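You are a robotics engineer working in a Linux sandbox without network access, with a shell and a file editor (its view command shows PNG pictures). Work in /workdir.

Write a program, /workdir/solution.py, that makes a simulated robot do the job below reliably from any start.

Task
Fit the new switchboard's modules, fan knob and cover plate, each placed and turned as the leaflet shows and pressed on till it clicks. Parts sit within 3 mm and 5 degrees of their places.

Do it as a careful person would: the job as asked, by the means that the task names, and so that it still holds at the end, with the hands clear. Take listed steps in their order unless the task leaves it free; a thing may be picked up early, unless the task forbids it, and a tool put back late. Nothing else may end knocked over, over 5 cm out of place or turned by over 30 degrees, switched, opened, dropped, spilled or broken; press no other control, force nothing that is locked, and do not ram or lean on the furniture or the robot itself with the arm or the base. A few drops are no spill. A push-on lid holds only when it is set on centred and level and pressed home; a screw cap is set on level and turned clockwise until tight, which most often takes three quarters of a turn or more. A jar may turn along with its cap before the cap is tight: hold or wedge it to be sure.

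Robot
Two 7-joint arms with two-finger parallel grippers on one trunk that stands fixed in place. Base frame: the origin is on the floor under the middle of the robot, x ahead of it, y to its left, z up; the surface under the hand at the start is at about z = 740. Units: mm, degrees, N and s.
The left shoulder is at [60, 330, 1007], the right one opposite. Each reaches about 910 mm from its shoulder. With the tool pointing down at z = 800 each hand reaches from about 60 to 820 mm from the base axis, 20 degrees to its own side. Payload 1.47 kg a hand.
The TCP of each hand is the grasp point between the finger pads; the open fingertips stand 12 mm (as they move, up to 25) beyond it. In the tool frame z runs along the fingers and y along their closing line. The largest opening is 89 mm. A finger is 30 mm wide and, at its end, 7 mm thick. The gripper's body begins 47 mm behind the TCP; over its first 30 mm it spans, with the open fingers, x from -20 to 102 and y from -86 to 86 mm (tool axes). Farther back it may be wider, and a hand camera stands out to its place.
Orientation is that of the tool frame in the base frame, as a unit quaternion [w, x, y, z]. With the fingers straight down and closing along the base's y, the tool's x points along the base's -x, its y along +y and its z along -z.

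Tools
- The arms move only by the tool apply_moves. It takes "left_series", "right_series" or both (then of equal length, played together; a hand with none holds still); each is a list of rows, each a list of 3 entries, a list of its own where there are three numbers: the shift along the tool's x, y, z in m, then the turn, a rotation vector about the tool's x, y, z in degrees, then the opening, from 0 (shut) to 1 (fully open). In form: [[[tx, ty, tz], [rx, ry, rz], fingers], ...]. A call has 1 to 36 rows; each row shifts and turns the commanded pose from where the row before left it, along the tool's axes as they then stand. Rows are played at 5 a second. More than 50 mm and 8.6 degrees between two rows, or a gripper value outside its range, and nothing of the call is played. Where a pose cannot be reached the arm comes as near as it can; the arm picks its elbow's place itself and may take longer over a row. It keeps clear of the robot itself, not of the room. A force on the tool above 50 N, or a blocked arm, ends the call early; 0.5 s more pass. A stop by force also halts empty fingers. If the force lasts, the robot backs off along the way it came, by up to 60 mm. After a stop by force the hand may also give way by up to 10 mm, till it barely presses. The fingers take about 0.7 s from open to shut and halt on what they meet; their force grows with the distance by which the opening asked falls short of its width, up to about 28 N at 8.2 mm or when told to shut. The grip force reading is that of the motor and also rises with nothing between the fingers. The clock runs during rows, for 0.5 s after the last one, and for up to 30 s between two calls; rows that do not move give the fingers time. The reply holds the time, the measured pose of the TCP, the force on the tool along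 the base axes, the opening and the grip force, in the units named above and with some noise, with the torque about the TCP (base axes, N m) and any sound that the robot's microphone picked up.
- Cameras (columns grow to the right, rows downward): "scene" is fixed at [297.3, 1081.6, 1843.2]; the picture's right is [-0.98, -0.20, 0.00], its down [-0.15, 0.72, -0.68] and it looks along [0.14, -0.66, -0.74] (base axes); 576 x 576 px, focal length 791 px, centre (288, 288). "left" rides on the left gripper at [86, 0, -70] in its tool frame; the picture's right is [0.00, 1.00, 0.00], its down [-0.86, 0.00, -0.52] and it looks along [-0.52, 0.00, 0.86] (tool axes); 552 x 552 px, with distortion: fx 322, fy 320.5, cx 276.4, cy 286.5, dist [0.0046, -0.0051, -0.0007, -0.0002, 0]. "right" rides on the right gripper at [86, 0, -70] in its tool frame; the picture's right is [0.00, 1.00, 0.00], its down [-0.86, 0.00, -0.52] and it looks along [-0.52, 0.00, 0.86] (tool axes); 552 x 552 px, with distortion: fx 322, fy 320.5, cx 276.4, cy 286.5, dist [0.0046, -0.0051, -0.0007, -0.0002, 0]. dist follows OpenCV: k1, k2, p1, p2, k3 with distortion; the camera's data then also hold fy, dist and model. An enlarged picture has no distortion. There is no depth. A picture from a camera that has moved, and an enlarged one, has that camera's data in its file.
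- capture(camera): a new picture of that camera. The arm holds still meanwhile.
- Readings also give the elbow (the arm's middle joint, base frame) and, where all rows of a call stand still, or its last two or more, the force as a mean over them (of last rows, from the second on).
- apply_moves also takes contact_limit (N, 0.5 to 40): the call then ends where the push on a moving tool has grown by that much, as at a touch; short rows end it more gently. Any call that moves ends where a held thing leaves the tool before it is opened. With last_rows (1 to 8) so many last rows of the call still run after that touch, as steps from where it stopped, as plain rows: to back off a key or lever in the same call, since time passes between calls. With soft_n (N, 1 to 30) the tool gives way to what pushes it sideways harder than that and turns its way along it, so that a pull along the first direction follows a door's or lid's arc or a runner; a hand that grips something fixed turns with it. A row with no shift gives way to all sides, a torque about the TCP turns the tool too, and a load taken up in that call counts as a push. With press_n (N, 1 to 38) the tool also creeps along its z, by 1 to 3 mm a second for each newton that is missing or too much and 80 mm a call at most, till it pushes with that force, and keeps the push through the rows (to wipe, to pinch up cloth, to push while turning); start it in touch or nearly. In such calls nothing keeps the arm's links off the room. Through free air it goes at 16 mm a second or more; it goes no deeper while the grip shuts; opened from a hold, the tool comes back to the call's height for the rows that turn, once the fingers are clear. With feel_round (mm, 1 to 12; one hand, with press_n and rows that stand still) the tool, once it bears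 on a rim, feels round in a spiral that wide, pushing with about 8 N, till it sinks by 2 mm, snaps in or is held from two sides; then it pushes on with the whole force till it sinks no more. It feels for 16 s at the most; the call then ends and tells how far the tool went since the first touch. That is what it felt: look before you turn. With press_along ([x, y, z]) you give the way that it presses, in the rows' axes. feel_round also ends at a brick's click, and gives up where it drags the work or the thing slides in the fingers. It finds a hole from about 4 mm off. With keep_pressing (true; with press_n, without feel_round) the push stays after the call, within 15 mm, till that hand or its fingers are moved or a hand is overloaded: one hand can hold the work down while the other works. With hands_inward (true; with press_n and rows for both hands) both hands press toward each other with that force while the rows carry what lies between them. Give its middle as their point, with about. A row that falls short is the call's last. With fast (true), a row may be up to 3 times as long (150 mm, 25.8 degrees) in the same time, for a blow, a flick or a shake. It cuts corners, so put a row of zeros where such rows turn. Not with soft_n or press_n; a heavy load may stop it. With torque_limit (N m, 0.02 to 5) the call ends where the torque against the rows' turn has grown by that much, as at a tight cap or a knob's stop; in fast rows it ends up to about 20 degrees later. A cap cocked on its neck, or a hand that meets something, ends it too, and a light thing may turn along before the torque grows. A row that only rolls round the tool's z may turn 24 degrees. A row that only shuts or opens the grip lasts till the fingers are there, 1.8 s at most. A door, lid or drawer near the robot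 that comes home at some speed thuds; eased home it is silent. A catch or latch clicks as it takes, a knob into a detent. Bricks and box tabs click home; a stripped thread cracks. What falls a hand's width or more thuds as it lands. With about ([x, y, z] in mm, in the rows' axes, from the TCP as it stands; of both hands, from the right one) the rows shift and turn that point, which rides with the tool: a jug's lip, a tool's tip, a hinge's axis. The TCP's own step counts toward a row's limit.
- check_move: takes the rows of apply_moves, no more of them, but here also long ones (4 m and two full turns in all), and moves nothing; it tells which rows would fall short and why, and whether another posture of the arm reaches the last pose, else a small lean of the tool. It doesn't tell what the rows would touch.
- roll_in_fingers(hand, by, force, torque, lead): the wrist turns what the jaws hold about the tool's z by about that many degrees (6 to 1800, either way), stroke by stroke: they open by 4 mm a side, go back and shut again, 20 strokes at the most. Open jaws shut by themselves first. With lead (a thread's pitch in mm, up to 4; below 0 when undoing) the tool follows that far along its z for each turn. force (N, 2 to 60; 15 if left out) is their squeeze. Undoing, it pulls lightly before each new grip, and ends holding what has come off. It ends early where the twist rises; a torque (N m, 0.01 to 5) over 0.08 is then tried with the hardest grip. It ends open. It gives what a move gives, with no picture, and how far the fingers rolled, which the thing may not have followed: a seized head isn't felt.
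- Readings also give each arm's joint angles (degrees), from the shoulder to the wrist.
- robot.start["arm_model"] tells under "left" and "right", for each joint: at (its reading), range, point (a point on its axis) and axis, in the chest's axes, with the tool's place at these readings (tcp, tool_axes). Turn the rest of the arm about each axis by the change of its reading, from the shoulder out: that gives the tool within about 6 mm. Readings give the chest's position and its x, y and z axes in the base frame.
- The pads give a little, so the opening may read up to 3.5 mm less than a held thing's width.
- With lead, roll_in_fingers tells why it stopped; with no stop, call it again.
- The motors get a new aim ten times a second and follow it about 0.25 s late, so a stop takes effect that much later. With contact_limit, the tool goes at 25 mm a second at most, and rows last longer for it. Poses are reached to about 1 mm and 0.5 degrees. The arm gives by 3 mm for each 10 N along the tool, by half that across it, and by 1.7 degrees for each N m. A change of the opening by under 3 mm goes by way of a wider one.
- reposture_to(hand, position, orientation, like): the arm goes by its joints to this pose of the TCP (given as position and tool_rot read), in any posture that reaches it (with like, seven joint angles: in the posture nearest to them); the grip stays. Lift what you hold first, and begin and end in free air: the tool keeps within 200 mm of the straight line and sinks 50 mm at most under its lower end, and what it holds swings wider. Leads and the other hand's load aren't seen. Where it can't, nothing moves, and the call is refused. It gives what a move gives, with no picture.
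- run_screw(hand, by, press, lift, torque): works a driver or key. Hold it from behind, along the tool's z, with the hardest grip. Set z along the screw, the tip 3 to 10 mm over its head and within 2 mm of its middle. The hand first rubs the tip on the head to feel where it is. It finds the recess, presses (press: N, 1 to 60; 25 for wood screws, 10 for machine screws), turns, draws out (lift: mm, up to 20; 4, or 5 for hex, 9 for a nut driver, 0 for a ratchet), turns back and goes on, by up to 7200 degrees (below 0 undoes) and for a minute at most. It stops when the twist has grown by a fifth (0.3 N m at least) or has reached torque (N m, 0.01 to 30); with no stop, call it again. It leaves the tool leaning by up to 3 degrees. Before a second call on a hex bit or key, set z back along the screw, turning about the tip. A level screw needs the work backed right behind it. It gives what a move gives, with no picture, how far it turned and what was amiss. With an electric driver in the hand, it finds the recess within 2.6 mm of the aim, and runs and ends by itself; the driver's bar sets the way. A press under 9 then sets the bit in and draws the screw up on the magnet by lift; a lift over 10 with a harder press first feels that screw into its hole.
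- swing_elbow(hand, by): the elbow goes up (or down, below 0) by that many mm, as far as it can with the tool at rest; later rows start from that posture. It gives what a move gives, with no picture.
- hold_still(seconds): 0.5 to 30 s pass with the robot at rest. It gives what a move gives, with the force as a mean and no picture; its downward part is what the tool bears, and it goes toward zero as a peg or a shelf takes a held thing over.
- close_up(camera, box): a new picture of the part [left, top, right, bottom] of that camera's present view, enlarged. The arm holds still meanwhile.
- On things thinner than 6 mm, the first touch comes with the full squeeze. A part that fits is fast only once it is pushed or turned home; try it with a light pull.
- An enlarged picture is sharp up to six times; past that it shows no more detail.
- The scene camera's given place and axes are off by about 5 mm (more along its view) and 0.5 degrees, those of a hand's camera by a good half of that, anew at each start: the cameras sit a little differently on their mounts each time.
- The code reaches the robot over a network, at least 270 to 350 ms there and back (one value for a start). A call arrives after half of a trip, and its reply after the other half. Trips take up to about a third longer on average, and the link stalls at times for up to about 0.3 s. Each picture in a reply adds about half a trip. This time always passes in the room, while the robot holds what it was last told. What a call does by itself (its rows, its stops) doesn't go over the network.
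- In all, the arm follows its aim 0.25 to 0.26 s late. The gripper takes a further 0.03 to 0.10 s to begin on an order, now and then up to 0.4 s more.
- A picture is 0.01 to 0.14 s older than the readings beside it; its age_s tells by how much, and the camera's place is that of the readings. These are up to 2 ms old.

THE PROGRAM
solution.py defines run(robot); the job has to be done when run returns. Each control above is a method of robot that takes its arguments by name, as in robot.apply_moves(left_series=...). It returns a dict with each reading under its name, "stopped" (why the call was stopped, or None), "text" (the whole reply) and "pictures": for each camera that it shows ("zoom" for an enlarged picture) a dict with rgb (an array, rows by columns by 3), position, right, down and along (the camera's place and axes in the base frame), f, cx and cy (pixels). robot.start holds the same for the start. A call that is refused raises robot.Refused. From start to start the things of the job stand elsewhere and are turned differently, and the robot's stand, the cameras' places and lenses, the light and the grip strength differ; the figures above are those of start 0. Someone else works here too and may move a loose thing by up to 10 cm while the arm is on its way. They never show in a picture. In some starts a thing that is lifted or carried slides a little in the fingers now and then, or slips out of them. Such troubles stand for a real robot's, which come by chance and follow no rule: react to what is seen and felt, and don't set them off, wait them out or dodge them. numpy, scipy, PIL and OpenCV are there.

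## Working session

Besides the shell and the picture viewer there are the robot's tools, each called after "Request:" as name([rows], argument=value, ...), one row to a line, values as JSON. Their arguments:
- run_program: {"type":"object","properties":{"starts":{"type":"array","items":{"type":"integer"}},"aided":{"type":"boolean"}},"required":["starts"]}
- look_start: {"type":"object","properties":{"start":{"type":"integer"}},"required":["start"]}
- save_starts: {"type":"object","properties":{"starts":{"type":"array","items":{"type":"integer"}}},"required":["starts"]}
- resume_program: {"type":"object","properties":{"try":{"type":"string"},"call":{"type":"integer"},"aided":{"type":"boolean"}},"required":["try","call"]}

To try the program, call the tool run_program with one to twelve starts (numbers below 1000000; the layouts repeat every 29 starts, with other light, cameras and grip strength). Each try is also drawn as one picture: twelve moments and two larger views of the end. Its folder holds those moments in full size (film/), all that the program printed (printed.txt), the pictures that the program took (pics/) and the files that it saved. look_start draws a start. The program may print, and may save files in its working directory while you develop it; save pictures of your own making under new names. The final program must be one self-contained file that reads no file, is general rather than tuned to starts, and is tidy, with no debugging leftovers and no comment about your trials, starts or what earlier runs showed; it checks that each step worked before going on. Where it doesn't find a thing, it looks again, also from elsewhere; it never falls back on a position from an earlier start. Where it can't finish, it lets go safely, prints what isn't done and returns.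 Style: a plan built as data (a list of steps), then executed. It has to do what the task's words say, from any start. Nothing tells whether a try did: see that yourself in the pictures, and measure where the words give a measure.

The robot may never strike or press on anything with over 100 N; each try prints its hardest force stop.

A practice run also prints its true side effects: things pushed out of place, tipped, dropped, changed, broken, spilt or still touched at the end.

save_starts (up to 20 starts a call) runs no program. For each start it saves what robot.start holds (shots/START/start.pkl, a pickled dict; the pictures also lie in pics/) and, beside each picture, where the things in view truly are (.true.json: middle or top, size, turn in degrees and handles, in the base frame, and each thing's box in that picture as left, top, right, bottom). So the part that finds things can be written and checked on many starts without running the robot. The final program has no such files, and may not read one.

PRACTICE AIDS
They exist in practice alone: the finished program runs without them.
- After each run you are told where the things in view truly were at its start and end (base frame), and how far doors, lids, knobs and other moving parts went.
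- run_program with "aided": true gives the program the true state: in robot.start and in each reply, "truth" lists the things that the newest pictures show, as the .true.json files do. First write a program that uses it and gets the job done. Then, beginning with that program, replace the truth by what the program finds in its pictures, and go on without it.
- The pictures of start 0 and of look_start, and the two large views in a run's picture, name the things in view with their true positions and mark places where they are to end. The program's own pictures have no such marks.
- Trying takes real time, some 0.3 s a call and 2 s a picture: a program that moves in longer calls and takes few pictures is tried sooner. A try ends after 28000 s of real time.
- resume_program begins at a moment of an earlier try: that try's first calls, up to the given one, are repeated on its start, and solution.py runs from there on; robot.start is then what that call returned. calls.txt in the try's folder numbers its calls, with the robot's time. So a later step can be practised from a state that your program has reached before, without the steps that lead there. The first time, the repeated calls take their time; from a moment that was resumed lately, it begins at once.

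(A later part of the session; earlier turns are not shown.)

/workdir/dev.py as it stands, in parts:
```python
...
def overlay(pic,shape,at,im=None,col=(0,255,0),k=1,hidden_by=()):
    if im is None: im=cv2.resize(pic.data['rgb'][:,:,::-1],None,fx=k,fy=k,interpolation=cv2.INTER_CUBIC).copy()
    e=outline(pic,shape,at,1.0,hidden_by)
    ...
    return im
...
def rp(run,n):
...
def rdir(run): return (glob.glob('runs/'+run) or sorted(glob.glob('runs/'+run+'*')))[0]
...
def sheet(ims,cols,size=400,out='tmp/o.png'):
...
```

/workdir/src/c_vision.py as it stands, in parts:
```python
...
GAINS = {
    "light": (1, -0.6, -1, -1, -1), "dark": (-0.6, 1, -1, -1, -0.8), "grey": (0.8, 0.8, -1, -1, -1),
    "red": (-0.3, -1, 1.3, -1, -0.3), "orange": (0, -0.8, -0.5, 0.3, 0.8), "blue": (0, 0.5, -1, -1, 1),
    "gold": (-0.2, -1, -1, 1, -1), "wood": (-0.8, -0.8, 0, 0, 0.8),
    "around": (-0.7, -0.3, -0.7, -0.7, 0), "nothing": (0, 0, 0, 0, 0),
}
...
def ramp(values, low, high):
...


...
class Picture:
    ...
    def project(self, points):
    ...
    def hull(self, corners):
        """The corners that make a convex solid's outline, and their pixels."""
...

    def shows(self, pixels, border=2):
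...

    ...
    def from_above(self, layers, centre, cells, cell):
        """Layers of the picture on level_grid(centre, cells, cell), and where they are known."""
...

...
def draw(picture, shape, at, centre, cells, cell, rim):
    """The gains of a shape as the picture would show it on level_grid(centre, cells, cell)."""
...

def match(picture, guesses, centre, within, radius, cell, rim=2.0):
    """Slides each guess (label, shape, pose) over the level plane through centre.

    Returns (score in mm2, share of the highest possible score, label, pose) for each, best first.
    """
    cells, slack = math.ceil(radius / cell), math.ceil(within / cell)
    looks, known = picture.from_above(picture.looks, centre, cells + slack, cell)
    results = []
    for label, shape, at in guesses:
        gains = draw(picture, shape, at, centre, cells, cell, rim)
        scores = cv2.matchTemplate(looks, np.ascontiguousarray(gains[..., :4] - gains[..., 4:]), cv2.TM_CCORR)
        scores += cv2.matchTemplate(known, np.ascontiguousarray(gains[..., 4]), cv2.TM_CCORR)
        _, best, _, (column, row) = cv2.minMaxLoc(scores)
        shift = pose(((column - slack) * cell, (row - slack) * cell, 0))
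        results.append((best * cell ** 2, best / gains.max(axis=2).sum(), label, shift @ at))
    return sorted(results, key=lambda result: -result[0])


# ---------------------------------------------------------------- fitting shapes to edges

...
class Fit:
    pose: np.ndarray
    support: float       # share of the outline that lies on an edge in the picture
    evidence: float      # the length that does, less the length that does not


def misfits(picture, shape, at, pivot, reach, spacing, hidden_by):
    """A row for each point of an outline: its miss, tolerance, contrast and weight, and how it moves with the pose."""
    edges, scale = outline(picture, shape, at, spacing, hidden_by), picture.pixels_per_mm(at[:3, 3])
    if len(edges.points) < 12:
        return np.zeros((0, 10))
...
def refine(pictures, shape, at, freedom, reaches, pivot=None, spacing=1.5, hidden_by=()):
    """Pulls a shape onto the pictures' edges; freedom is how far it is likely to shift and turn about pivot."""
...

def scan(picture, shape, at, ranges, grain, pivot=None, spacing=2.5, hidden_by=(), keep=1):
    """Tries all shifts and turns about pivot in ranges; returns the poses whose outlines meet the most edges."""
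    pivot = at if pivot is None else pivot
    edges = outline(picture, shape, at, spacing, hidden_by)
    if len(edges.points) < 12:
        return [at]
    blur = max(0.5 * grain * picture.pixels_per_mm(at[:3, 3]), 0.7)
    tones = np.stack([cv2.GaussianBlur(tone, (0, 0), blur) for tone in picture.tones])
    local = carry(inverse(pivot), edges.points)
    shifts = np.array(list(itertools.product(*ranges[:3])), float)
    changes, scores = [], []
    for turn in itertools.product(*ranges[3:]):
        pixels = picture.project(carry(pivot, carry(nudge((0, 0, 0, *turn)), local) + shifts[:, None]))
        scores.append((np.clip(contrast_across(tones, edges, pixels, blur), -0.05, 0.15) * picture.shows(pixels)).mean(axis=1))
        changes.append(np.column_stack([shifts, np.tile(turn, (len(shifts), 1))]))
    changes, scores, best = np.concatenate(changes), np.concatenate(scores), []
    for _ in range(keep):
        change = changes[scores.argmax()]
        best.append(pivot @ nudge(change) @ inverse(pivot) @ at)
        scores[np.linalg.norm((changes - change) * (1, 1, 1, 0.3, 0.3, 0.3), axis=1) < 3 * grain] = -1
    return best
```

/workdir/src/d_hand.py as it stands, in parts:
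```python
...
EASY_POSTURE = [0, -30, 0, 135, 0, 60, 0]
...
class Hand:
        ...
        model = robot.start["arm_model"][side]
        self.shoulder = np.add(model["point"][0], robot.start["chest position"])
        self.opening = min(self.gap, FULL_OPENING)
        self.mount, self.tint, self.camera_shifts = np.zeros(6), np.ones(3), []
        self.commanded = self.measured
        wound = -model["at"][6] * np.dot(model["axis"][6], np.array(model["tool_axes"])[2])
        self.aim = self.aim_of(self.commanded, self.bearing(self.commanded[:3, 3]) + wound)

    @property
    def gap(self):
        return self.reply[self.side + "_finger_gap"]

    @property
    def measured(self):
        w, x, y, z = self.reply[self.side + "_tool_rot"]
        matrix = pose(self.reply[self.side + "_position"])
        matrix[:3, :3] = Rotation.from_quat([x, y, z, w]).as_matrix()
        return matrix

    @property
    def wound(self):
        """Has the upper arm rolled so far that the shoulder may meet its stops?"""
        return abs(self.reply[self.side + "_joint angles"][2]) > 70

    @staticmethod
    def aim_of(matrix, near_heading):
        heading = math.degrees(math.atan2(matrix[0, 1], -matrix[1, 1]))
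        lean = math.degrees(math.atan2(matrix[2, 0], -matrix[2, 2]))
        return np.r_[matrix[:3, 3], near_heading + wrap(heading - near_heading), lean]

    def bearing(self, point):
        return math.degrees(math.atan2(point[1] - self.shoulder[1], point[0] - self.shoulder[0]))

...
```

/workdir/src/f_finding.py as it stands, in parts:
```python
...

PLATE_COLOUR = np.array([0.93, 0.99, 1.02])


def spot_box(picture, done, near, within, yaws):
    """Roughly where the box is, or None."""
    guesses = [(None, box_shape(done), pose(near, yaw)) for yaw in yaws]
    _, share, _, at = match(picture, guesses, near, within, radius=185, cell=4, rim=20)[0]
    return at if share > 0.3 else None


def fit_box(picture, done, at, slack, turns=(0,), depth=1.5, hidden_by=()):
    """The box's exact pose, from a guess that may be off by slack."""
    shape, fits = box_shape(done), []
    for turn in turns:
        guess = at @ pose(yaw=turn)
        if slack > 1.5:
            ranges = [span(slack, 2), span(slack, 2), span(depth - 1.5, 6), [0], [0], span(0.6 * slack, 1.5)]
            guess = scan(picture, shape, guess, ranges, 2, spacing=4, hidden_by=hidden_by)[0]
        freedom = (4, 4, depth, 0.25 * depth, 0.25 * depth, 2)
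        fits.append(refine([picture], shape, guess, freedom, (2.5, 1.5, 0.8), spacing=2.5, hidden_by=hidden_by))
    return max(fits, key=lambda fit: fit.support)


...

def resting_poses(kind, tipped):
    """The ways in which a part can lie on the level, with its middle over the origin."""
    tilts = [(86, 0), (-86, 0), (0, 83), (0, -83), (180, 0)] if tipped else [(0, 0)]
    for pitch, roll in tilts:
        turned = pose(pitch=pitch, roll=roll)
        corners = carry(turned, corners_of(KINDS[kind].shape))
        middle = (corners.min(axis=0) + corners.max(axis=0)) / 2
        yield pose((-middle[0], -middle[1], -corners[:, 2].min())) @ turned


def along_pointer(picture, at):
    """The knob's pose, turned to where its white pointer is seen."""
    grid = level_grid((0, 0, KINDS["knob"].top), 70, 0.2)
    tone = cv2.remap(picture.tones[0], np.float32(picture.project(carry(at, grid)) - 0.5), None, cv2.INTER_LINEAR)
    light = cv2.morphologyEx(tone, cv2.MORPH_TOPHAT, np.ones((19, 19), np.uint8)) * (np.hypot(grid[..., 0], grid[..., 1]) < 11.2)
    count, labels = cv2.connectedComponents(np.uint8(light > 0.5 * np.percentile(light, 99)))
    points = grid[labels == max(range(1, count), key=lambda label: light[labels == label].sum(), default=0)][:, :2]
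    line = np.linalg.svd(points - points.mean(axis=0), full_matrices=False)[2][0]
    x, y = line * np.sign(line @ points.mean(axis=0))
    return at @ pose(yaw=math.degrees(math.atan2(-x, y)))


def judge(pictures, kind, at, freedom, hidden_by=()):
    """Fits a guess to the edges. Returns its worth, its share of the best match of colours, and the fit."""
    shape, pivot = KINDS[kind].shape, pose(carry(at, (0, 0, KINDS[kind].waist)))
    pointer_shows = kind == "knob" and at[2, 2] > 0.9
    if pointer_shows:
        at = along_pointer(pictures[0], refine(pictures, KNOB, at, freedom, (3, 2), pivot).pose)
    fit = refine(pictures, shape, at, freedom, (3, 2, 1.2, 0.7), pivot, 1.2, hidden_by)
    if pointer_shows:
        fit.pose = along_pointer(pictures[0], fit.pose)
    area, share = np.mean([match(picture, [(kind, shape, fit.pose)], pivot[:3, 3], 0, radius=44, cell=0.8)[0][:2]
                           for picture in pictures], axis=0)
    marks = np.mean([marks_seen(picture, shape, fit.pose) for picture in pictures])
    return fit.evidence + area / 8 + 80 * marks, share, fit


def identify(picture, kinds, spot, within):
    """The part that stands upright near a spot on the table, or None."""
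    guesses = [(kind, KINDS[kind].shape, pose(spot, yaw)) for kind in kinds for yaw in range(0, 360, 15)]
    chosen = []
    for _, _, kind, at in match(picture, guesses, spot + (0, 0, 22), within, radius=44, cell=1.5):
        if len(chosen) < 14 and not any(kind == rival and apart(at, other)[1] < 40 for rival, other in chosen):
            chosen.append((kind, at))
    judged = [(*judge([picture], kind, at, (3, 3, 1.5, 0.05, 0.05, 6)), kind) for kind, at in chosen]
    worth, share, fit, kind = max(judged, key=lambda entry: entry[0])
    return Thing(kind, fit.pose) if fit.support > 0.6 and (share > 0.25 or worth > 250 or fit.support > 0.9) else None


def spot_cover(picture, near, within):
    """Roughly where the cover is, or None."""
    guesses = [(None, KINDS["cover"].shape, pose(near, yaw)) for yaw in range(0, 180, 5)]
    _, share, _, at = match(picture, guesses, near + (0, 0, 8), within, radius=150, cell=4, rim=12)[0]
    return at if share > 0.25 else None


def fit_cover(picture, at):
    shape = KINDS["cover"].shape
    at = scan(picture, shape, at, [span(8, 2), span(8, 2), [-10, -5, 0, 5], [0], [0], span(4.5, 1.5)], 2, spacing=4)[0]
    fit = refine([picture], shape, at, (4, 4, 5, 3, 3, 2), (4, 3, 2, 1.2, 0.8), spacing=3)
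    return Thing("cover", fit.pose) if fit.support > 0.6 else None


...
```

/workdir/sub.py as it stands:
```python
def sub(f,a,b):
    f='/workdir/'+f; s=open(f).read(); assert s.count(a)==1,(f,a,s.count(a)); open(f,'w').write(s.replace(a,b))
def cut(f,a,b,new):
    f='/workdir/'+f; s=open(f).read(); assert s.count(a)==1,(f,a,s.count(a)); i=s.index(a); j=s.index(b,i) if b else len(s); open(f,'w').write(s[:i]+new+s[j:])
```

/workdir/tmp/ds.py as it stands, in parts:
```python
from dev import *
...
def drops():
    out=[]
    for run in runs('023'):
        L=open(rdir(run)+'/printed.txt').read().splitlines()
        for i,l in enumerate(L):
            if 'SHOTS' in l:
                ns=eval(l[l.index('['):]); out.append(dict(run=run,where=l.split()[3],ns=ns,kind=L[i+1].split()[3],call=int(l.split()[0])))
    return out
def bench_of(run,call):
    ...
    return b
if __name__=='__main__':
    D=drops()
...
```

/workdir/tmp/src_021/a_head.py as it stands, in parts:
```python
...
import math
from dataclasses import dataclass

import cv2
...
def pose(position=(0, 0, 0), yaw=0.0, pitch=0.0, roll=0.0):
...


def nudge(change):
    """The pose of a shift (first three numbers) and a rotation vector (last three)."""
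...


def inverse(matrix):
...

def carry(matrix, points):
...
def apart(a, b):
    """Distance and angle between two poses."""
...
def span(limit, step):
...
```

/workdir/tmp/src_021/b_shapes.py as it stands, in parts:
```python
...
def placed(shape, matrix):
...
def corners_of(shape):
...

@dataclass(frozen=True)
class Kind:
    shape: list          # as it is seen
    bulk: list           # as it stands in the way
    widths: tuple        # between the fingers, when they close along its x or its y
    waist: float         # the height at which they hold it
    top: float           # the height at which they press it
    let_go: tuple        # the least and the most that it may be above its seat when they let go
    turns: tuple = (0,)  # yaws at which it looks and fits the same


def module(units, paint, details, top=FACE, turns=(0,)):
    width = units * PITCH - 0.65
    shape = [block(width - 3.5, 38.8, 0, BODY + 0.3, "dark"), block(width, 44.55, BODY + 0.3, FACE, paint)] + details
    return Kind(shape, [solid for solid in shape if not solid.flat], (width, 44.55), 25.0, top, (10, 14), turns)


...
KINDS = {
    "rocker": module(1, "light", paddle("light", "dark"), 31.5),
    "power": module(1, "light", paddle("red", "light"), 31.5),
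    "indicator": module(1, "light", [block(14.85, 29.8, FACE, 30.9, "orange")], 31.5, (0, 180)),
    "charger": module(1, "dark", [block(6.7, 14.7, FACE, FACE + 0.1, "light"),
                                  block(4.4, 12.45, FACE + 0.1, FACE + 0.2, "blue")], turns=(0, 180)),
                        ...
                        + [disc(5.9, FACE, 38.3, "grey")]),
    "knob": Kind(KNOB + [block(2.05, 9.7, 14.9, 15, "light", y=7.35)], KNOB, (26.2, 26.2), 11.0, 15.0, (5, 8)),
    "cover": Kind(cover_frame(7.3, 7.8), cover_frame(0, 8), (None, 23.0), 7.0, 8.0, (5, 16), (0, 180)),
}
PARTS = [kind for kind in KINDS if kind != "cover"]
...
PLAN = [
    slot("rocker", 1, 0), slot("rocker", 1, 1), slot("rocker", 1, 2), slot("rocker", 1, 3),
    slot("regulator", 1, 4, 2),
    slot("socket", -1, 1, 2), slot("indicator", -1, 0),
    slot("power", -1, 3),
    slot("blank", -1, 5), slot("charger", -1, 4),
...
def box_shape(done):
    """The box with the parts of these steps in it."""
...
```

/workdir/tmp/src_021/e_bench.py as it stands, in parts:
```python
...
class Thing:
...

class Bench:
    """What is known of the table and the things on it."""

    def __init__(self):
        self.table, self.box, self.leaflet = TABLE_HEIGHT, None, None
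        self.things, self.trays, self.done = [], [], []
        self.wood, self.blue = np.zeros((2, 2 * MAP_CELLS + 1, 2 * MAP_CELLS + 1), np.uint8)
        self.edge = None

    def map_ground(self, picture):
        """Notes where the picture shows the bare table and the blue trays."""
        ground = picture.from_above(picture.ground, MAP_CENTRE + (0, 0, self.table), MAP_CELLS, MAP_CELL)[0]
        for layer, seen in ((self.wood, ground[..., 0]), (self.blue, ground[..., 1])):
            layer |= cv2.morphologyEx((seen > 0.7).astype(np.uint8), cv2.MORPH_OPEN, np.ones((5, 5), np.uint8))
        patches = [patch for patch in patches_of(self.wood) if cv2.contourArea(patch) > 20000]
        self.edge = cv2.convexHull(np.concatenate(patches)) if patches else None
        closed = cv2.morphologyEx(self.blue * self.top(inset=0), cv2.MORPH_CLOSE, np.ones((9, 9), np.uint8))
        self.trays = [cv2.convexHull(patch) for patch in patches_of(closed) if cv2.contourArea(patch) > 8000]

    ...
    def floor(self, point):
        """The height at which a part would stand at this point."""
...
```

View /workdir/tmp/o_box.png

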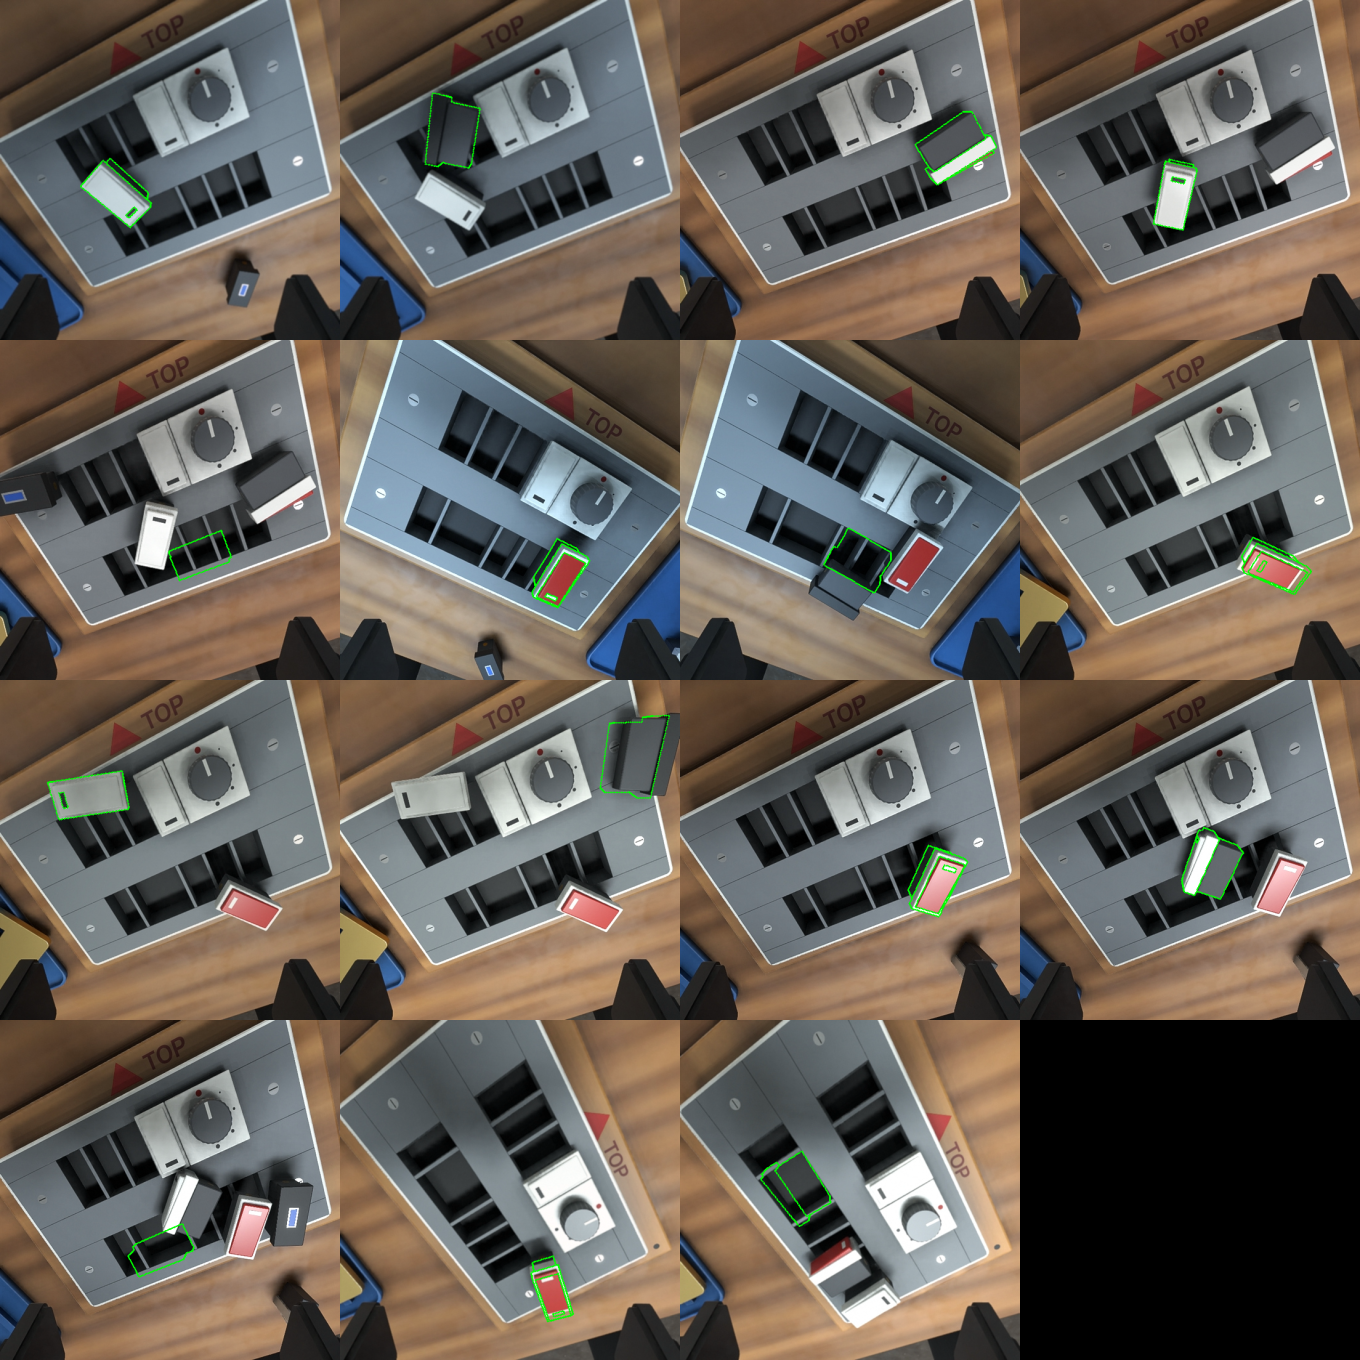

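```bash
cd /workdir; cat > tmp/ed.py <<'E'
from sub import *
cut('src/c_vision.py','def match(picture,','# ---------------------------------------------------------------- fitting shapes','''def match(pictures, guesses, centre, within, radius, cell, rim=2.0):
    """Slides each guess (label, shape, pose) over the level plane through centre.

    Returns (score in mm2, share of the highest possible score, label, pose) for each, best first.
    """
    cells, slack = math.ceil(radius / cell), math.ceil(within / cell)
    views = [picture.from_above(picture.looks, centre, cells + slack, cell) for picture in pictures]
    results = []
    for label, shape, at in guesses:
        scores = highest = 0
        for picture, (looks, known) in zip(pictures, views):
            gains = draw(picture, shape, at, centre, cells, cell, rim)
            scores += cv2.matchTemplate(looks, np.ascontiguousarray(gains[..., :4] - gains[..., 4:]), cv2.TM_CCORR)
            scores += cv2.matchTemplate(known, np.ascontiguousarray(gains[..., 4]), cv2.TM_CCORR)
            highest += gains.max(axis=2).sum()
        _, best, _, (column, row) = cv2.minMaxLoc(scores)
        shift = pose(((column - slack) * cell, (row - slack) * cell, 0))
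        results.append((best * cell ** 2 / len(pictures), best / highest, label, shift @ at))
    return sorted(results, key=lambda result: -result[0])


''')
import re
f='/workdir/src/f_finding.py'; s=open(f).read()
s=s.replace('''np.mean([match(picture, [(kind, shape, fit.pose)], pivot[:3, 3], 0, radius=44, cell=0.8)[0][:2]
                           for picture in pictures], axis=0)''','''match(pictures, [(kind, shape, fit.pose)], pivot[:3, 3], 0, radius=44, cell=0.8)[0][:2]''').replace('match(picture,','match([picture],')
open(f,'w').write(s)
E
./py tmp/ed.py; cat > tmp/e1.py <<'E'
import sys; sys.path.insert(0,'tmp')
from ds import *
def rests(kind): return list(resting_poses(kind,False))+list(resting_poses(kind,True))
def unexplained(picture,bench):
    other=copy.copy(picture)
    px=picture.project(carry(bench.box,[(x,y,0) for x in span(100,5) for y in (-64,0,64)])); c,r=px[picture.shows(px)].astype(int).T
    shade=np.log((picture.tones[0]+8)/(np.median(picture.tones[0][r,c])+8))
    neutral=picture.looks[...,0]+picture.looks[...,1]
    other.looks=np.dstack([neutral*ramp(shade,0.15,0.35),neutral*ramp(-shade,0.15,0.3),picture.looks[...,2:]]).astype(np.float32)
    gains=np.zeros(picture.looks.shape,np.float32)
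    for solid in placed(box_shape(bench.done)[2:],bench.box):
        cv2.fillConvexPoly(gains,picture.hull(solid.corners)[1].astype(np.int32),GAINS[solid.paint][:4])
    other.clear=picture.clear*((other.looks*gains).sum(axis=2)<0.4)
    return other
def examine(pictures,kinds,spots,within,N=20,cell=2,looks=None,hid=()):
    M=[m for spot in spots for m in match(looks or pictures,[(kind,KINDS[kind].shape,pose(spot,yaw)@rest) for kind in kinds for rest in rests(kind) for yaw in range(0,360,15)],spot+(0,0,15),within,44,cell)]
    chosen=[]
    for _,_,kind,at in sorted(M,key=lambda m:-m[0]):
        if len(chosen)<N and not any(kind==rival and apart(at,other)[1]<40 and apart(at,other)[0]<6 for rival,other in chosen):
            chosen.append((kind,at))
    judged=[(*judge(pictures,kind,at,(3,3,2,5,5,6),hid),kind,i) for i,(kind,at) in enumerate(chosen)]
    judged.sort(key=lambda e:-e[0]); return judged
def mid(kind,at):
    c=corners_of(KINDS[kind].shape); return carry(at,(c.min(0)+c.max(0))/2)
if __name__=='__main__':
    where=sys.argv[1]; ims=[]
    for d in drops():
        if d['where']!=where: continue
        P=[rp(d['run'],n) for n in d['ns']]; b=bench_of(d['run'],d['call']); t0=time.time()
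        line=[l for l in open(rdir(d['run'])+'/printed.txt') if 'DROPPED' in l and int(l.split()[0])>=d['call']][0]
        c=np.array(eval(line[line.rindex('['):line.rindex(']')+1])); tilt=line.split()[-1]
        if where=='table':
            spot=np.r_[c[:2]+(6,-5),b.floor(c)]; J=examine(P,[d['kind']],[spot],20)
        else:
            if c[2]<795: continue
            J=examine(P,[d['kind']],carry(b.box,[(x,y,z) for x in (-84,-28,28,84) for y in (-50,0,50) for z in (0,10) if not z or abs(x)<50]),30,looks=[unexplained(p,b) for p in P])
        w,sh,f,k,i=J[0]; m=mid(k,f.pose)
        riv=[e for e in J if np.linalg.norm(mid(e[3],e[2].pose)-m)>4 or abs(e[2].pose[:3,2]@f.pose[:3,2])<.9]
        print(d['run'][4:],k,len(P),'tilt',tilt,'->%.0f'%math.degrees(math.acos(f.pose[2,2])),'err',(m-c).round(1),'w%d sh%.2f sup%.2f #%d'%(w,sh,f.support,i),'rival w%d sup%.2f'%(riv[0][0],riv[0][2].support) if riv else '','%.0fs'%(time.time()-t0),flush=True)
        ims.append(overlay(P[0],KINDS[k].shape,f.pose))
    sheet(ims,6 if where=='table' else 4,230 if where=='table' else 340,'tmp/o_%s.png'%where)
E
(./py tmp/e1.py table > tmp/e1t.txt 2>&1 &) ; ./py tmp/e1.py box;  cat tmp/e1t.txt
```

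```text
start58 rocker 3 tilt 0 ->0 err [-0.  -0.   0.3] w408 sh0.81 sup0.88 #0 rival w64 sup0.47 42s
start58 charger 3 tilt 86 ->84 err [-1.  -0.8  1.2] w63 sh0.79 sup0.27 #15 rival w6 sup0.22 43s
start61 power 3 tilt 85 ->85 err [-1.1 -0.4  0.6] w316 sh0.67 sup0.72 #0 rival w5 sup0.38 48s
start61 rocker 3 tilt 0 ->0 err [-0.4  0.   0.5] w404 sh0.83 sup0.88 #0 rival w171 sup0.58 46s
start61 charger 3 tilt 0 ->1 err [-0.3 -0.1  0.1] w384 sh0.77 sup0.87 #0 rival w156 sup0.54 46s
start67 power 3 tilt 0 ->0 err [-0.1 -0.3  0.6] w497 sh0.80 sup0.84 #0 rival w-82 sup0.31 47s
start67 charger 3 tilt 85 ->93 err [ 0.2 -0.3  1.3] w114 sh0.60 sup0.46 #2 rival w84 sup0.40 45s
start72 power 3 tilt 0 ->0 err [0.3 0.2 0.4] w443 sh0.61 sup0.85 #0 rival w-1 sup0.26 48s
start72 rocker 3 tilt 0 ->1 err [0.1 0.6 0.3] w329 sh0.86 sup0.79 #0 rival w-6 sup0.27 51s
start72 charger 3 tilt 85 ->87 err [ 0.  -0.2 -0. ] w341 sh0.84 sup0.89 #1 rival w176 sup0.52 46s
start73 power 3 tilt 0 ->0 err [ 0.2 -0.2  0.3] w415 sh0.61 sup0.79 #0 rival w-95 sup0.30 45s
start73 rocker 3 tilt 85 ->82 err [ 5.  -3.7 -0.3] w46 sh0.44 sup0.41 #0 rival w-26 sup0.34 47s
Still running in the background as job /tmp/bash_jobs.1000/42ffdf0ec2a8 (pid 6414).
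```

```bash
cd /workdir; cat /tmp/bash_jobs.1000/42ffdf0ec2a8/stdout | tail -25 | cut -c1-120; ./lg 021_start53 0 9999 150 | grep -A22 -E "STEP (1|10|11) " | grep -E "STEP|move|grip|SOUND" | head -50
```

```text
start72 charger 3 tilt 85 ->87 err [ 0.  -0.2 -0. ] w341 sh0.84 sup0.89 #1 rival w176 sup0.52 46s
start73 power 3 tilt 0 ->0 err [ 0.2 -0.2  0.3] w415 sh0.61 sup0.79 #0 rival w-95 sup0.30 45s
start73 rocker 3 tilt 85 ->82 err [ 5.  -3.7 -0.3] w46 sh0.44 sup0.41 #0 rival w-26 sup0.34 47s
start73 charger 3 tilt 0 ->1 err [0.5 0.3 0.1] w288 sh0.39 sup0.77 #1 rival w13 sup0.32 47s
start83 power 3 tilt 0 ->0 err [-0.6  0.9  0.3] w505 sh0.77 sup0.87 #0 rival w-23 sup0.30 38s
start83 rocker 3 tilt 0 ->1 err [-0.5  0.3  0.4] w406 sh0.78 sup0.85 #0 rival w-33 sup0.34 42s
start58 rocker 3 tilt 85 ->82 err [-1.2  0.5  0.2] w310 sh0.84 sup0.75 #0 rival w5 sup0.35 5s
start58 socket 3 tilt 85 ->86 err [-0.4  0.2 -0.5] w357 sh0.63 sup0.75 #0 rival w-172 sup0.16 8s
start58 blank 3 tilt 93 ->93 err [-0.7 -0.  -0.3] w260 sh0.55 sup0.79 #0 rival w-1 sup0.38 5s
start61 rocker 3 tilt 180 ->180 err [ 0.4 -0.4 -0.4] w354 sh0.74 sup0.94 #0 rival w-12 sup0.46 7s
start61 socket 3 tilt 0 ->83 err [-13.9  15.    6.6] w-50 sh-0.09 sup0.00 #0 rival w-60 sup0.00 7s
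start61 blank 3 tilt 0 ->0 err [-0.1 -0.3 -0.6] w312 sh0.79 sup0.94 #0 rival w-51 sup0.38 6s
start67 rocker 3 tilt 85 ->86 err [-0.5  0.1  0.3] w290 sh0.69 sup0.83 #1 rival w-46 sup0.28 6s
start72 rocker 3 tilt 0 ->1 err [-0.3 -0.3  0.2] w441 sh0.83 sup0.98 #0 rival w-157 sup0.22 7s
start72 socket 3 tilt 85 ->86 err [-0.5  0.3 -0.6] w448 sh0.71 sup0.85 #0 rival w-137 sup0.20 8s
start72 blank 3 tilt 0 ->0 err [ 0.3 -0.2 -0.5] w301 sh0.79 sup0.90 #0 rival w-61 sup0.34 6s
start73 rocker 3 tilt 0 ->1 err [ 0.1 -0.6 -0.4] w381 sh0.80 sup0.87 #0 rival w-120 sup0.29 6s
start73 socket 3 tilt 83 ->82 err [ 0.2 -0.3  0.9] w485 sh0.83 sup0.85 #0 rival w-105 sup0.25 8s
start73 blank 3 tilt 85 ->84 err [ 0.2 -0.3 -0. ] w242 sh0.66 sup0.74 #0 rival w51 sup0.45 6s
start80 rocker 3 tilt 83 ->82 err [-0.1  0.5 -0.3] w323 sh0.79 sup0.87 #2 rival w5 sup0.40 6s
start80 socket 3 tilt 0 ->1 err [-0.4 -0.3  0.2] w447 sh0.86 sup0.68 #0 rival w-200 sup0.27 8s
start80 blank 3 tilt 85 ->86 err [ 0.2 -0.1  0.4] w272 sh0.60 sup0.81 #1 rival w28 sup0.47 6s
start83 rocker 3 tilt 85 ->84 err [ 0.4 -0.7  0.1] w373 sh0.64 sup0.89 #0 rival w-67 sup0.29 8s
start83 socket 3 tilt 0 ->1 err [ 0.2 -0.4  0. ] w636 sh0.86 sup0.92 #0 rival w-126 sup0.16 10s
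start83 blank 3 tilt 85 ->85 err [-0.2 -0.6  1.3] w251 sh0.59 sup0.76 #0 rival w17 sup0.37 6s
 82 168.2 STEP 1 rocker
 88 177.6 move r ok to [588.4 -260.4 786.4 53. 35. ] off [0.9 0.5 -0.3 0.2 0. ] F [-0.3 -0.4 0.3] gap 59.3 
 89 179.5 grip 0 gap 44.5 
 96 188.9 move r ok to [724.3 38. 839.4 92.2 35. ] off [-0.2 0.7 0.3 -0. 0.2] F [0. 0.2 -0.1] gap 44.5 
 97 191.1 move r ok to [724.3 38. 826.4 92.2 35. ] off [1. -0.7 0.7 -0.1 0.2] F [-0.7 -0.2 2.3] gap 44.5 
 98 192.3 grip 51 gap 50.6 
102 196.7 grip 0 gap 0.0 
103 200.7 move r stop to [725.2 41.6 824.2 61.8 25. ] off [1.9 -0.6 13.8 0.1 0.1] F [-0.5 -0.9 1.2] gap 0.0 
104 203.7 SOUND heard: snap
104 203.7 move r stop to [725.2 41.6 818.2 61.8 25. ] off [1.5 0. 15.8 -0.2 0.1] F [0. -0.6 2.1] gap 0.0 heard: snap 
105 205.0 STEP 2 rocker
111 216.9 move r ok to [764.3 -223.2 786.9 0.9 12. ] off [-2.4 -0.2 0. 0.1 0.1] F [-1. -0.3 -0.8] gap 36.4 
112 218.2 grip 0 gap 21.9 
118 226.9 move r stop to [546. -112.7 780.4 -60. 12. ] off [2.3 0. 3.1 0.1 -0.1] F [1.3 -0.3 0. ] gap 21.9 
119 228.8 grip 28 gap 28.1 
340 613.2 STEP 10 knob
346 624.1 move r ok to [568. -468.9 772.4 77.2 12. ] off [-1.6 0.3 1.9 -0.3 0.2] F [-0.3 0.1 -0.5] gap 41.0 
347 625.7 grip 0 gap 26.2 
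354 635.3 move r ok to [723.8 -39. 852.9 2.4 12. ] off [1. 1.1 -0.3 0. 0.2] F [-0.9 1.7 0.8] gap 26.2 
355 637.3 move r ok to [723.8 -39. 840.9 2.4 12. ] off [2. 0.2 0.9 -0. 0.1] F [-1. -0.9 0.1] gap 26.2 
356 638.5 grip 32 gap 32.8 
360 644.1 grip 0 gap 0.3 
361 648.5 SOUND heard: snap
361 648.5 move r stop to [733.8 -38.6 835.6 1.7 15. ] off [0.8 0.3 10.9 0.1 0.2] F [-1.2 -0.4 1.1] gap 0.3 heard: snap 
362 649.8 STEP 11 cover
370 664.0 move l ok to [629.2 288.7 778.8 31.1 12. ] off [-0.3 -2.1 -0.9 0.1 0.1] F [-0.4 -0.4 -0.4] gap 38.3 
371 665.4 grip 0 gap 23.3 
378 676.4 move l ok to [691.3 8.2 845.9 -88.1 12.2] off [-0. 0.7 0.4 0.1 0.1] F [0.7 0.1 -0.4] gap 23.3 
379 678.4 move l ok to [691.3 8.2 834.9 -88.1 12.2] off [-1.4 -0.3 -0.1 0.1 0.1] F [-0.7 0.4 -0.5] gap 23.3 
380 679.6 grip 29 gap 29.5 
384 685.1 grip 0 gap 0.0 
385 689.3 SOUND heard: snap
385 689.3 move l stop to [692.2 -1.6 818.8 -88.1 15. ] off [-0.3 -2. 10.7 0.1 0.2] F [0.1 0.5 1.1] gap 0.0 heard: snap 
```

```bash
cd /workdir; cp -r src tmp/src_023; cat > tmp/ed.py <<'E'
from sub import *
# ---- head, shapes
sub('src/a_head.py','from dataclasses import dataclass\n','from collections import Counter\nfrom dataclasses import dataclass\n')
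sub('src/b_shapes.py','''    turns: tuple = (0,)  # yaws at which it looks and fits the same
''','''    presses: tuple       # the forces with which it is pressed, one after the other, till it clicks
    turns: tuple = (0,)  # yaws at which it looks and fits the same
''')
sub('src/b_shapes.py','25.0, top, (10, 14), turns)','25.0, top, (10, 14), FIRM, turns)')
sub('src/b_shapes.py','''

@dataclass(frozen=True)
class Kind:''','''FIRM, GENTLE = (7, 12, 15, 18), (3, 4, 5, 7)   # a hard push on the knob levers the regulator out


@dataclass(frozen=True)
class Kind:''')
sub('src/b_shapes.py','11.0, 15.0, (5, 8)),','11.0, 15.0, (5, 8), GENTLE),')
sub('src/b_shapes.py','(5, 16), (0, 180)),','(5, 16), FIRM, (0, 180)),')
# ---- hand
cut('src/d_hand.py','''    @property
    def wound(self):''','    @staticmethod','''    @property
    def strain(self):
        """How far the joints that roll stand from where the arm moves most freely."""
        return abs(np.subtract(self.reply[self.side + "_joint angles"], EASY_POSTURE)[[0, 2, 4]]).max()

''')
# ---- bench
cut('src/e_bench.py','''    pose: np.ndarray

    @property
    def middle''','class Bench:','''    pose: np.ndarray
    astray: bool = False   # it is tipped over or lies on the box, and has to be stood on the table first

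    @property
    def middle(self):
        return carry(self.pose, (0, 0, KINDS[self.kind].waist))


''')
sub('src/e_bench.py','''    def map_ground(self, picture):''','''    def missing(self):
        """The kinds of which fewer are known than are still to be fitted."""
        return list(self.wanted() - Counter(thing.kind for thing in self.things))

    def wanted(self):
        return Counter(step.kind for step in PLAN if step not in self.done)

    def add(self, thing):
        self.things = [other for other in self.things if np.linalg.norm(other.middle - thing.middle) > 15] + [thing]

    def seats(self, step):
        return [self.box @ pose(step.place, turn) for turn in KINDS[step.kind].turns]

    def in_mouth(self, step):
        """The thing that sits in this step's place and has only to be pressed, or None."""
        for thing, seat in itertools.product(self.things, self.seats(step)):
            if thing.kind == step.kind and not thing.astray and np.less(apart(thing.pose, seat), (18, 10)).all():
                return thing
        return None

    def map_ground(self, picture):''')
# ---- finding
cut('src/f_finding.py','def resting_poses(','def along_pointer','''def resting_poses(kind, tilts):
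    """A part's poses on the level, with its middle over the origin, for these pitches and rolls."""
    for pitch, roll in tilts:
        turned = pose(pitch=pitch, roll=roll)
        corners = carry(turned, corners_of(KINDS[kind].shape))
        middle = (corners.min(axis=0) + corners.max(axis=0)) / 2
        yield pose((-middle[0], -middle[1], -corners[:, 2].min())) @ turned


''')
sub('src/f_finding.py','''PLATE_COLOUR = np.array([0.93, 0.99, 1.02])
''','''PLATE_COLOUR = np.array([0.93, 0.99, 1.02])
UPRIGHT, ON_A_SIDE, FACE_DOWN = [(0, 0)], [(86, 0), (-86, 0), (0, 83), (0, -83)], [(180, 0)]
''')
cut('src/f_finding.py','def identify(','def spot_cover','''def likeliest(pictures, kinds, tilts, spots, within, count):
    """The kinds and poses near these spots that match the pictures' colours best and differ from each other."""
    rests = [(kind, rest) for kind in kinds for rest in resting_poses(kind, tilts)]
    matches, chosen = [], []
    for spot in spots:
        guesses = [(kind, KINDS[kind].shape, pose(spot, yaw) @ rest) for kind, rest in rests for yaw in range(0, 360, 15)]
        matches += match(pictures, guesses, spot + (0, 0, 20), within, radius=44, cell=1.5 if len(spots) == 1 else 2.5)
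    for _, _, kind, at in sorted(matches, key=lambda entry: -entry[0]):
        if len(chosen) < count and not any(kind == rival and np.less(apart(at, other), (12, 40)).all() for rival, other in chosen):
            chosen.append((kind, at))
    return chosen


def identify(picture, spot, within):
    """The part that stands upright near a spot on the table, or None."""
    judged = [(*judge([picture], kind, at, (3, 3, 1.5, 0.05, 0.05, 6)), kind)
              for kind, at in likeliest([picture], PARTS, UPRIGHT, [spot], within, 14)]
    worth, share, fit, kind = max(judged, key=lambda entry: entry[0])
    return Thing(kind, fit.pose) if fit.support > 0.6 and (share > 0.25 or worth > 250 or fit.support > 0.9) else None


def examine(pictures, guesses):
    """The part that pictures from several sides show near one of the guesses (kind, pose), or None."""
    judged, nearby = [], [span(6, 1.5), span(6, 1.5), [0], [0], [0], span(8, 4)]
    for kind, at in guesses:
        pivot = pose(carry(at, (0, 0, KINDS[kind].waist)))
        for start in (at, scan(pictures[0], KINDS[kind].shape, at, nearby, 1.5, pivot)):
            judged.append((*judge(pictures, kind, start, (3, 3, 2, 5, 5, 6)), kind))
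    worth, share, fit, kind = max(judged, key=lambda entry: entry[0])
    examine.last = sorted(judged, key=lambda entry: -entry[0])
    return Thing(kind, fit.pose, astray=True) if worth > 50 and (fit.support > 0.6 or share > 0.55) else None


def unexplained(picture, bench):
    """The picture with the box's grey plate for its ground, and without what the box accounts for."""
    pixels = picture.project(carry(bench.box, [(x, y, 0) for x in span(100, 5) for y in (-64, 0, 64)]))
    columns, rows = np.clip(pixels, 0, picture.size - 1).astype(int).T
    shade = np.log((picture.tones[0] + 8) / (np.median(picture.tones[0][rows, columns]) + 8))
    neutral, other = picture.looks[..., :2].sum(axis=2), copy.copy(picture)
    other.looks = np.float32(np.dstack([neutral * ramp(shade, 0.15, 0.35), neutral * ramp(-shade, 0.15, 0.3), picture.looks[..., 2:]]))
    expected = np.zeros_like(other.looks)
    for solid in placed(box_shape(bench.done)[2:], bench.box):
        cv2.fillConvexPoly(expected, np.int32(picture.hull(solid.corners)[1]), GAINS[solid.paint][:4])
    other.clear = picture.clear * ((other.looks * expected).sum(axis=2) < 0.4)
    return other


def find_on_box(pictures, kinds, bench):
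    """A part that lies loose on the box's plate or on the fitted parts, or None."""
    tiles = [(x, y, z) for x in (-84, -28, 28, 84) for y in (-50, 0, 50) for z in (0, 10) if z == 0 or (abs(x) < 50 and bench.done)]
    changes = [unexplained(picture, bench) for picture in pictures]
    return examine(pictures, likeliest(changes, kinds, UPRIGHT + ON_A_SIDE + FACE_DOWN, carry(bench.box, tiles), 30, 16))


def find_in_mouth(pictures, step, bench):
    """The step's part, if it sits squarely in its place; else None."""
    shape, most = KINDS[step.kind].shape[step.place[2] < 0:], KINDS[step.kind].let_go[1]
    seat = bench.seats(step)[0]
    fits = [refine(pictures, shape, seat @ pose((0, 0, height)), (1, 1, 3, 1, 1, 1.5), (2, 1.2, 0.7)) for height in range(0, most, 4)]
    fit = max(fits, key=lambda fit: fit.support)
    find_in_mouth.last = fit
    return Thing(step.kind, fit.pose) if fit.support > 0.6 else None


''')
# scan returns one pose
sub('src/c_vision.py','''hidden_by=(), keep=1):
    """Tries all shifts and turns about pivot in ranges; returns the poses whose outlines meet the most edges."""''','''hidden_by=()):
    """Tries all shifts and turns about pivot in ranges; returns the pose whose outline meets the most edges."""''')
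sub('src/c_vision.py','        return [at]\n','        return at\n')
cut('src/c_vision.py','    changes, scores, best = np.concatenate(changes)',None,'''    return pivot @ nudge(np.concatenate(changes)[np.concatenate(scores).argmax()]) @ inverse(pivot) @ at


''')
sub('src/f_finding.py','hidden_by=hidden_by)[0]\n        freedom','hidden_by=hidden_by)\n        freedom')
sub('src/f_finding.py','2, spacing=4)[0]','2, spacing=4)')
E
./py tmp/ed.py; cat > tmp/e1.py <<'E'
import sys; sys.path.insert(0,'tmp')
from ds import *
def mid(kind,at):
    c=corners_of(KINDS[kind].shape); return carry(at,(c.min(0)+c.max(0))/2)
if __name__=='__main__':
    where=sys.argv[1]; ims=[]; neg=len(sys.argv)>2
    for d in drops():
        if d['where']!=where: continue
        P=[rp(d['run'],n) for n in d['ns']]; b=bench_of(d['run'],d['call']); t0=time.time()
        line=[l for l in open(rdir(d['run'])+'/printed.txt') if 'DROPPED' in l and int(l.split()[0])>=d['call']][0]
        c=np.array(eval(line[line.rindex('['):line.rindex(']')+1])); tilt=line.split()[-1]
        if neg:
            if d['kind']!='power': continue
            for k in ('charger','socket','knob'):
                r=find_on_box(P,[k],b); w,sh,f,k=examine.last[0]; print(d['run'][4:],k,r is not None,'w%d sh%.2f sup%.2f'%(w,sh,f.support),carry(inverse(b.box),f.pose[:3,3]),flush=True)
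            for s in PLAN:
                r=find_in_mouth(P,s,b); print('   mouth',s.kind,s in b.done,'%.2f'%find_in_mouth.last.support,end='')
            print(); continue
        if where=='table':
            spot=np.r_[c[:2]+(6,-5),b.floor(c)]; r=examine(P,likeliest(P,[d['kind']],UPRIGHT+ON_A_SIDE+FACE_DOWN,[spot],20,16))
        else:
            if c[2]<795: continue
            r=find_on_box(P,[d['kind']],b)
        J=examine.last
        w,sh,f,k=J[0]; m=mid(k,f.pose); pickle.dump((k,f.pose),open('tmp/drop_%s_%d.pkl'%(d['run'],d['call']),'wb'))
        riv=[e for e in J if np.linalg.norm(mid(e[3],e[2].pose)-m)>4 or abs(e[2].pose[:3,2]@f.pose[:3,2])<.9]
        print(d['run'][4:],k,r is not None,'tilt',tilt,'->%.0f'%math.degrees(math.acos(f.pose[2,2])),'err',(m-c).round(1),'w%d sh%.2f sup%.2f'%(w,sh,f.support),'rival w%d sup%.2f'%(riv[0][0],riv[0][2].support) if riv else '','%.0fs'%(time.time()-t0),flush=True)
E
export OMP_NUM_THREADS=1 OPENBLAS_NUM_THREADS=1; (./py tmp/e1.py table > tmp/e1t.txt 2>&1;  ./py tmp/e1.py box neg > tmp/e1n.txt 2>&1 ) & ./py tmp/e1.py box > tmp/e1b.txt 2>&1; wait; cat tmp/e1b.txt tmp/e1t.txt tmp/e1n.txt
```

```text
Still running in the background as job /tmp/bash_jobs.1000/af0f10615257 (pid 6566).
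```

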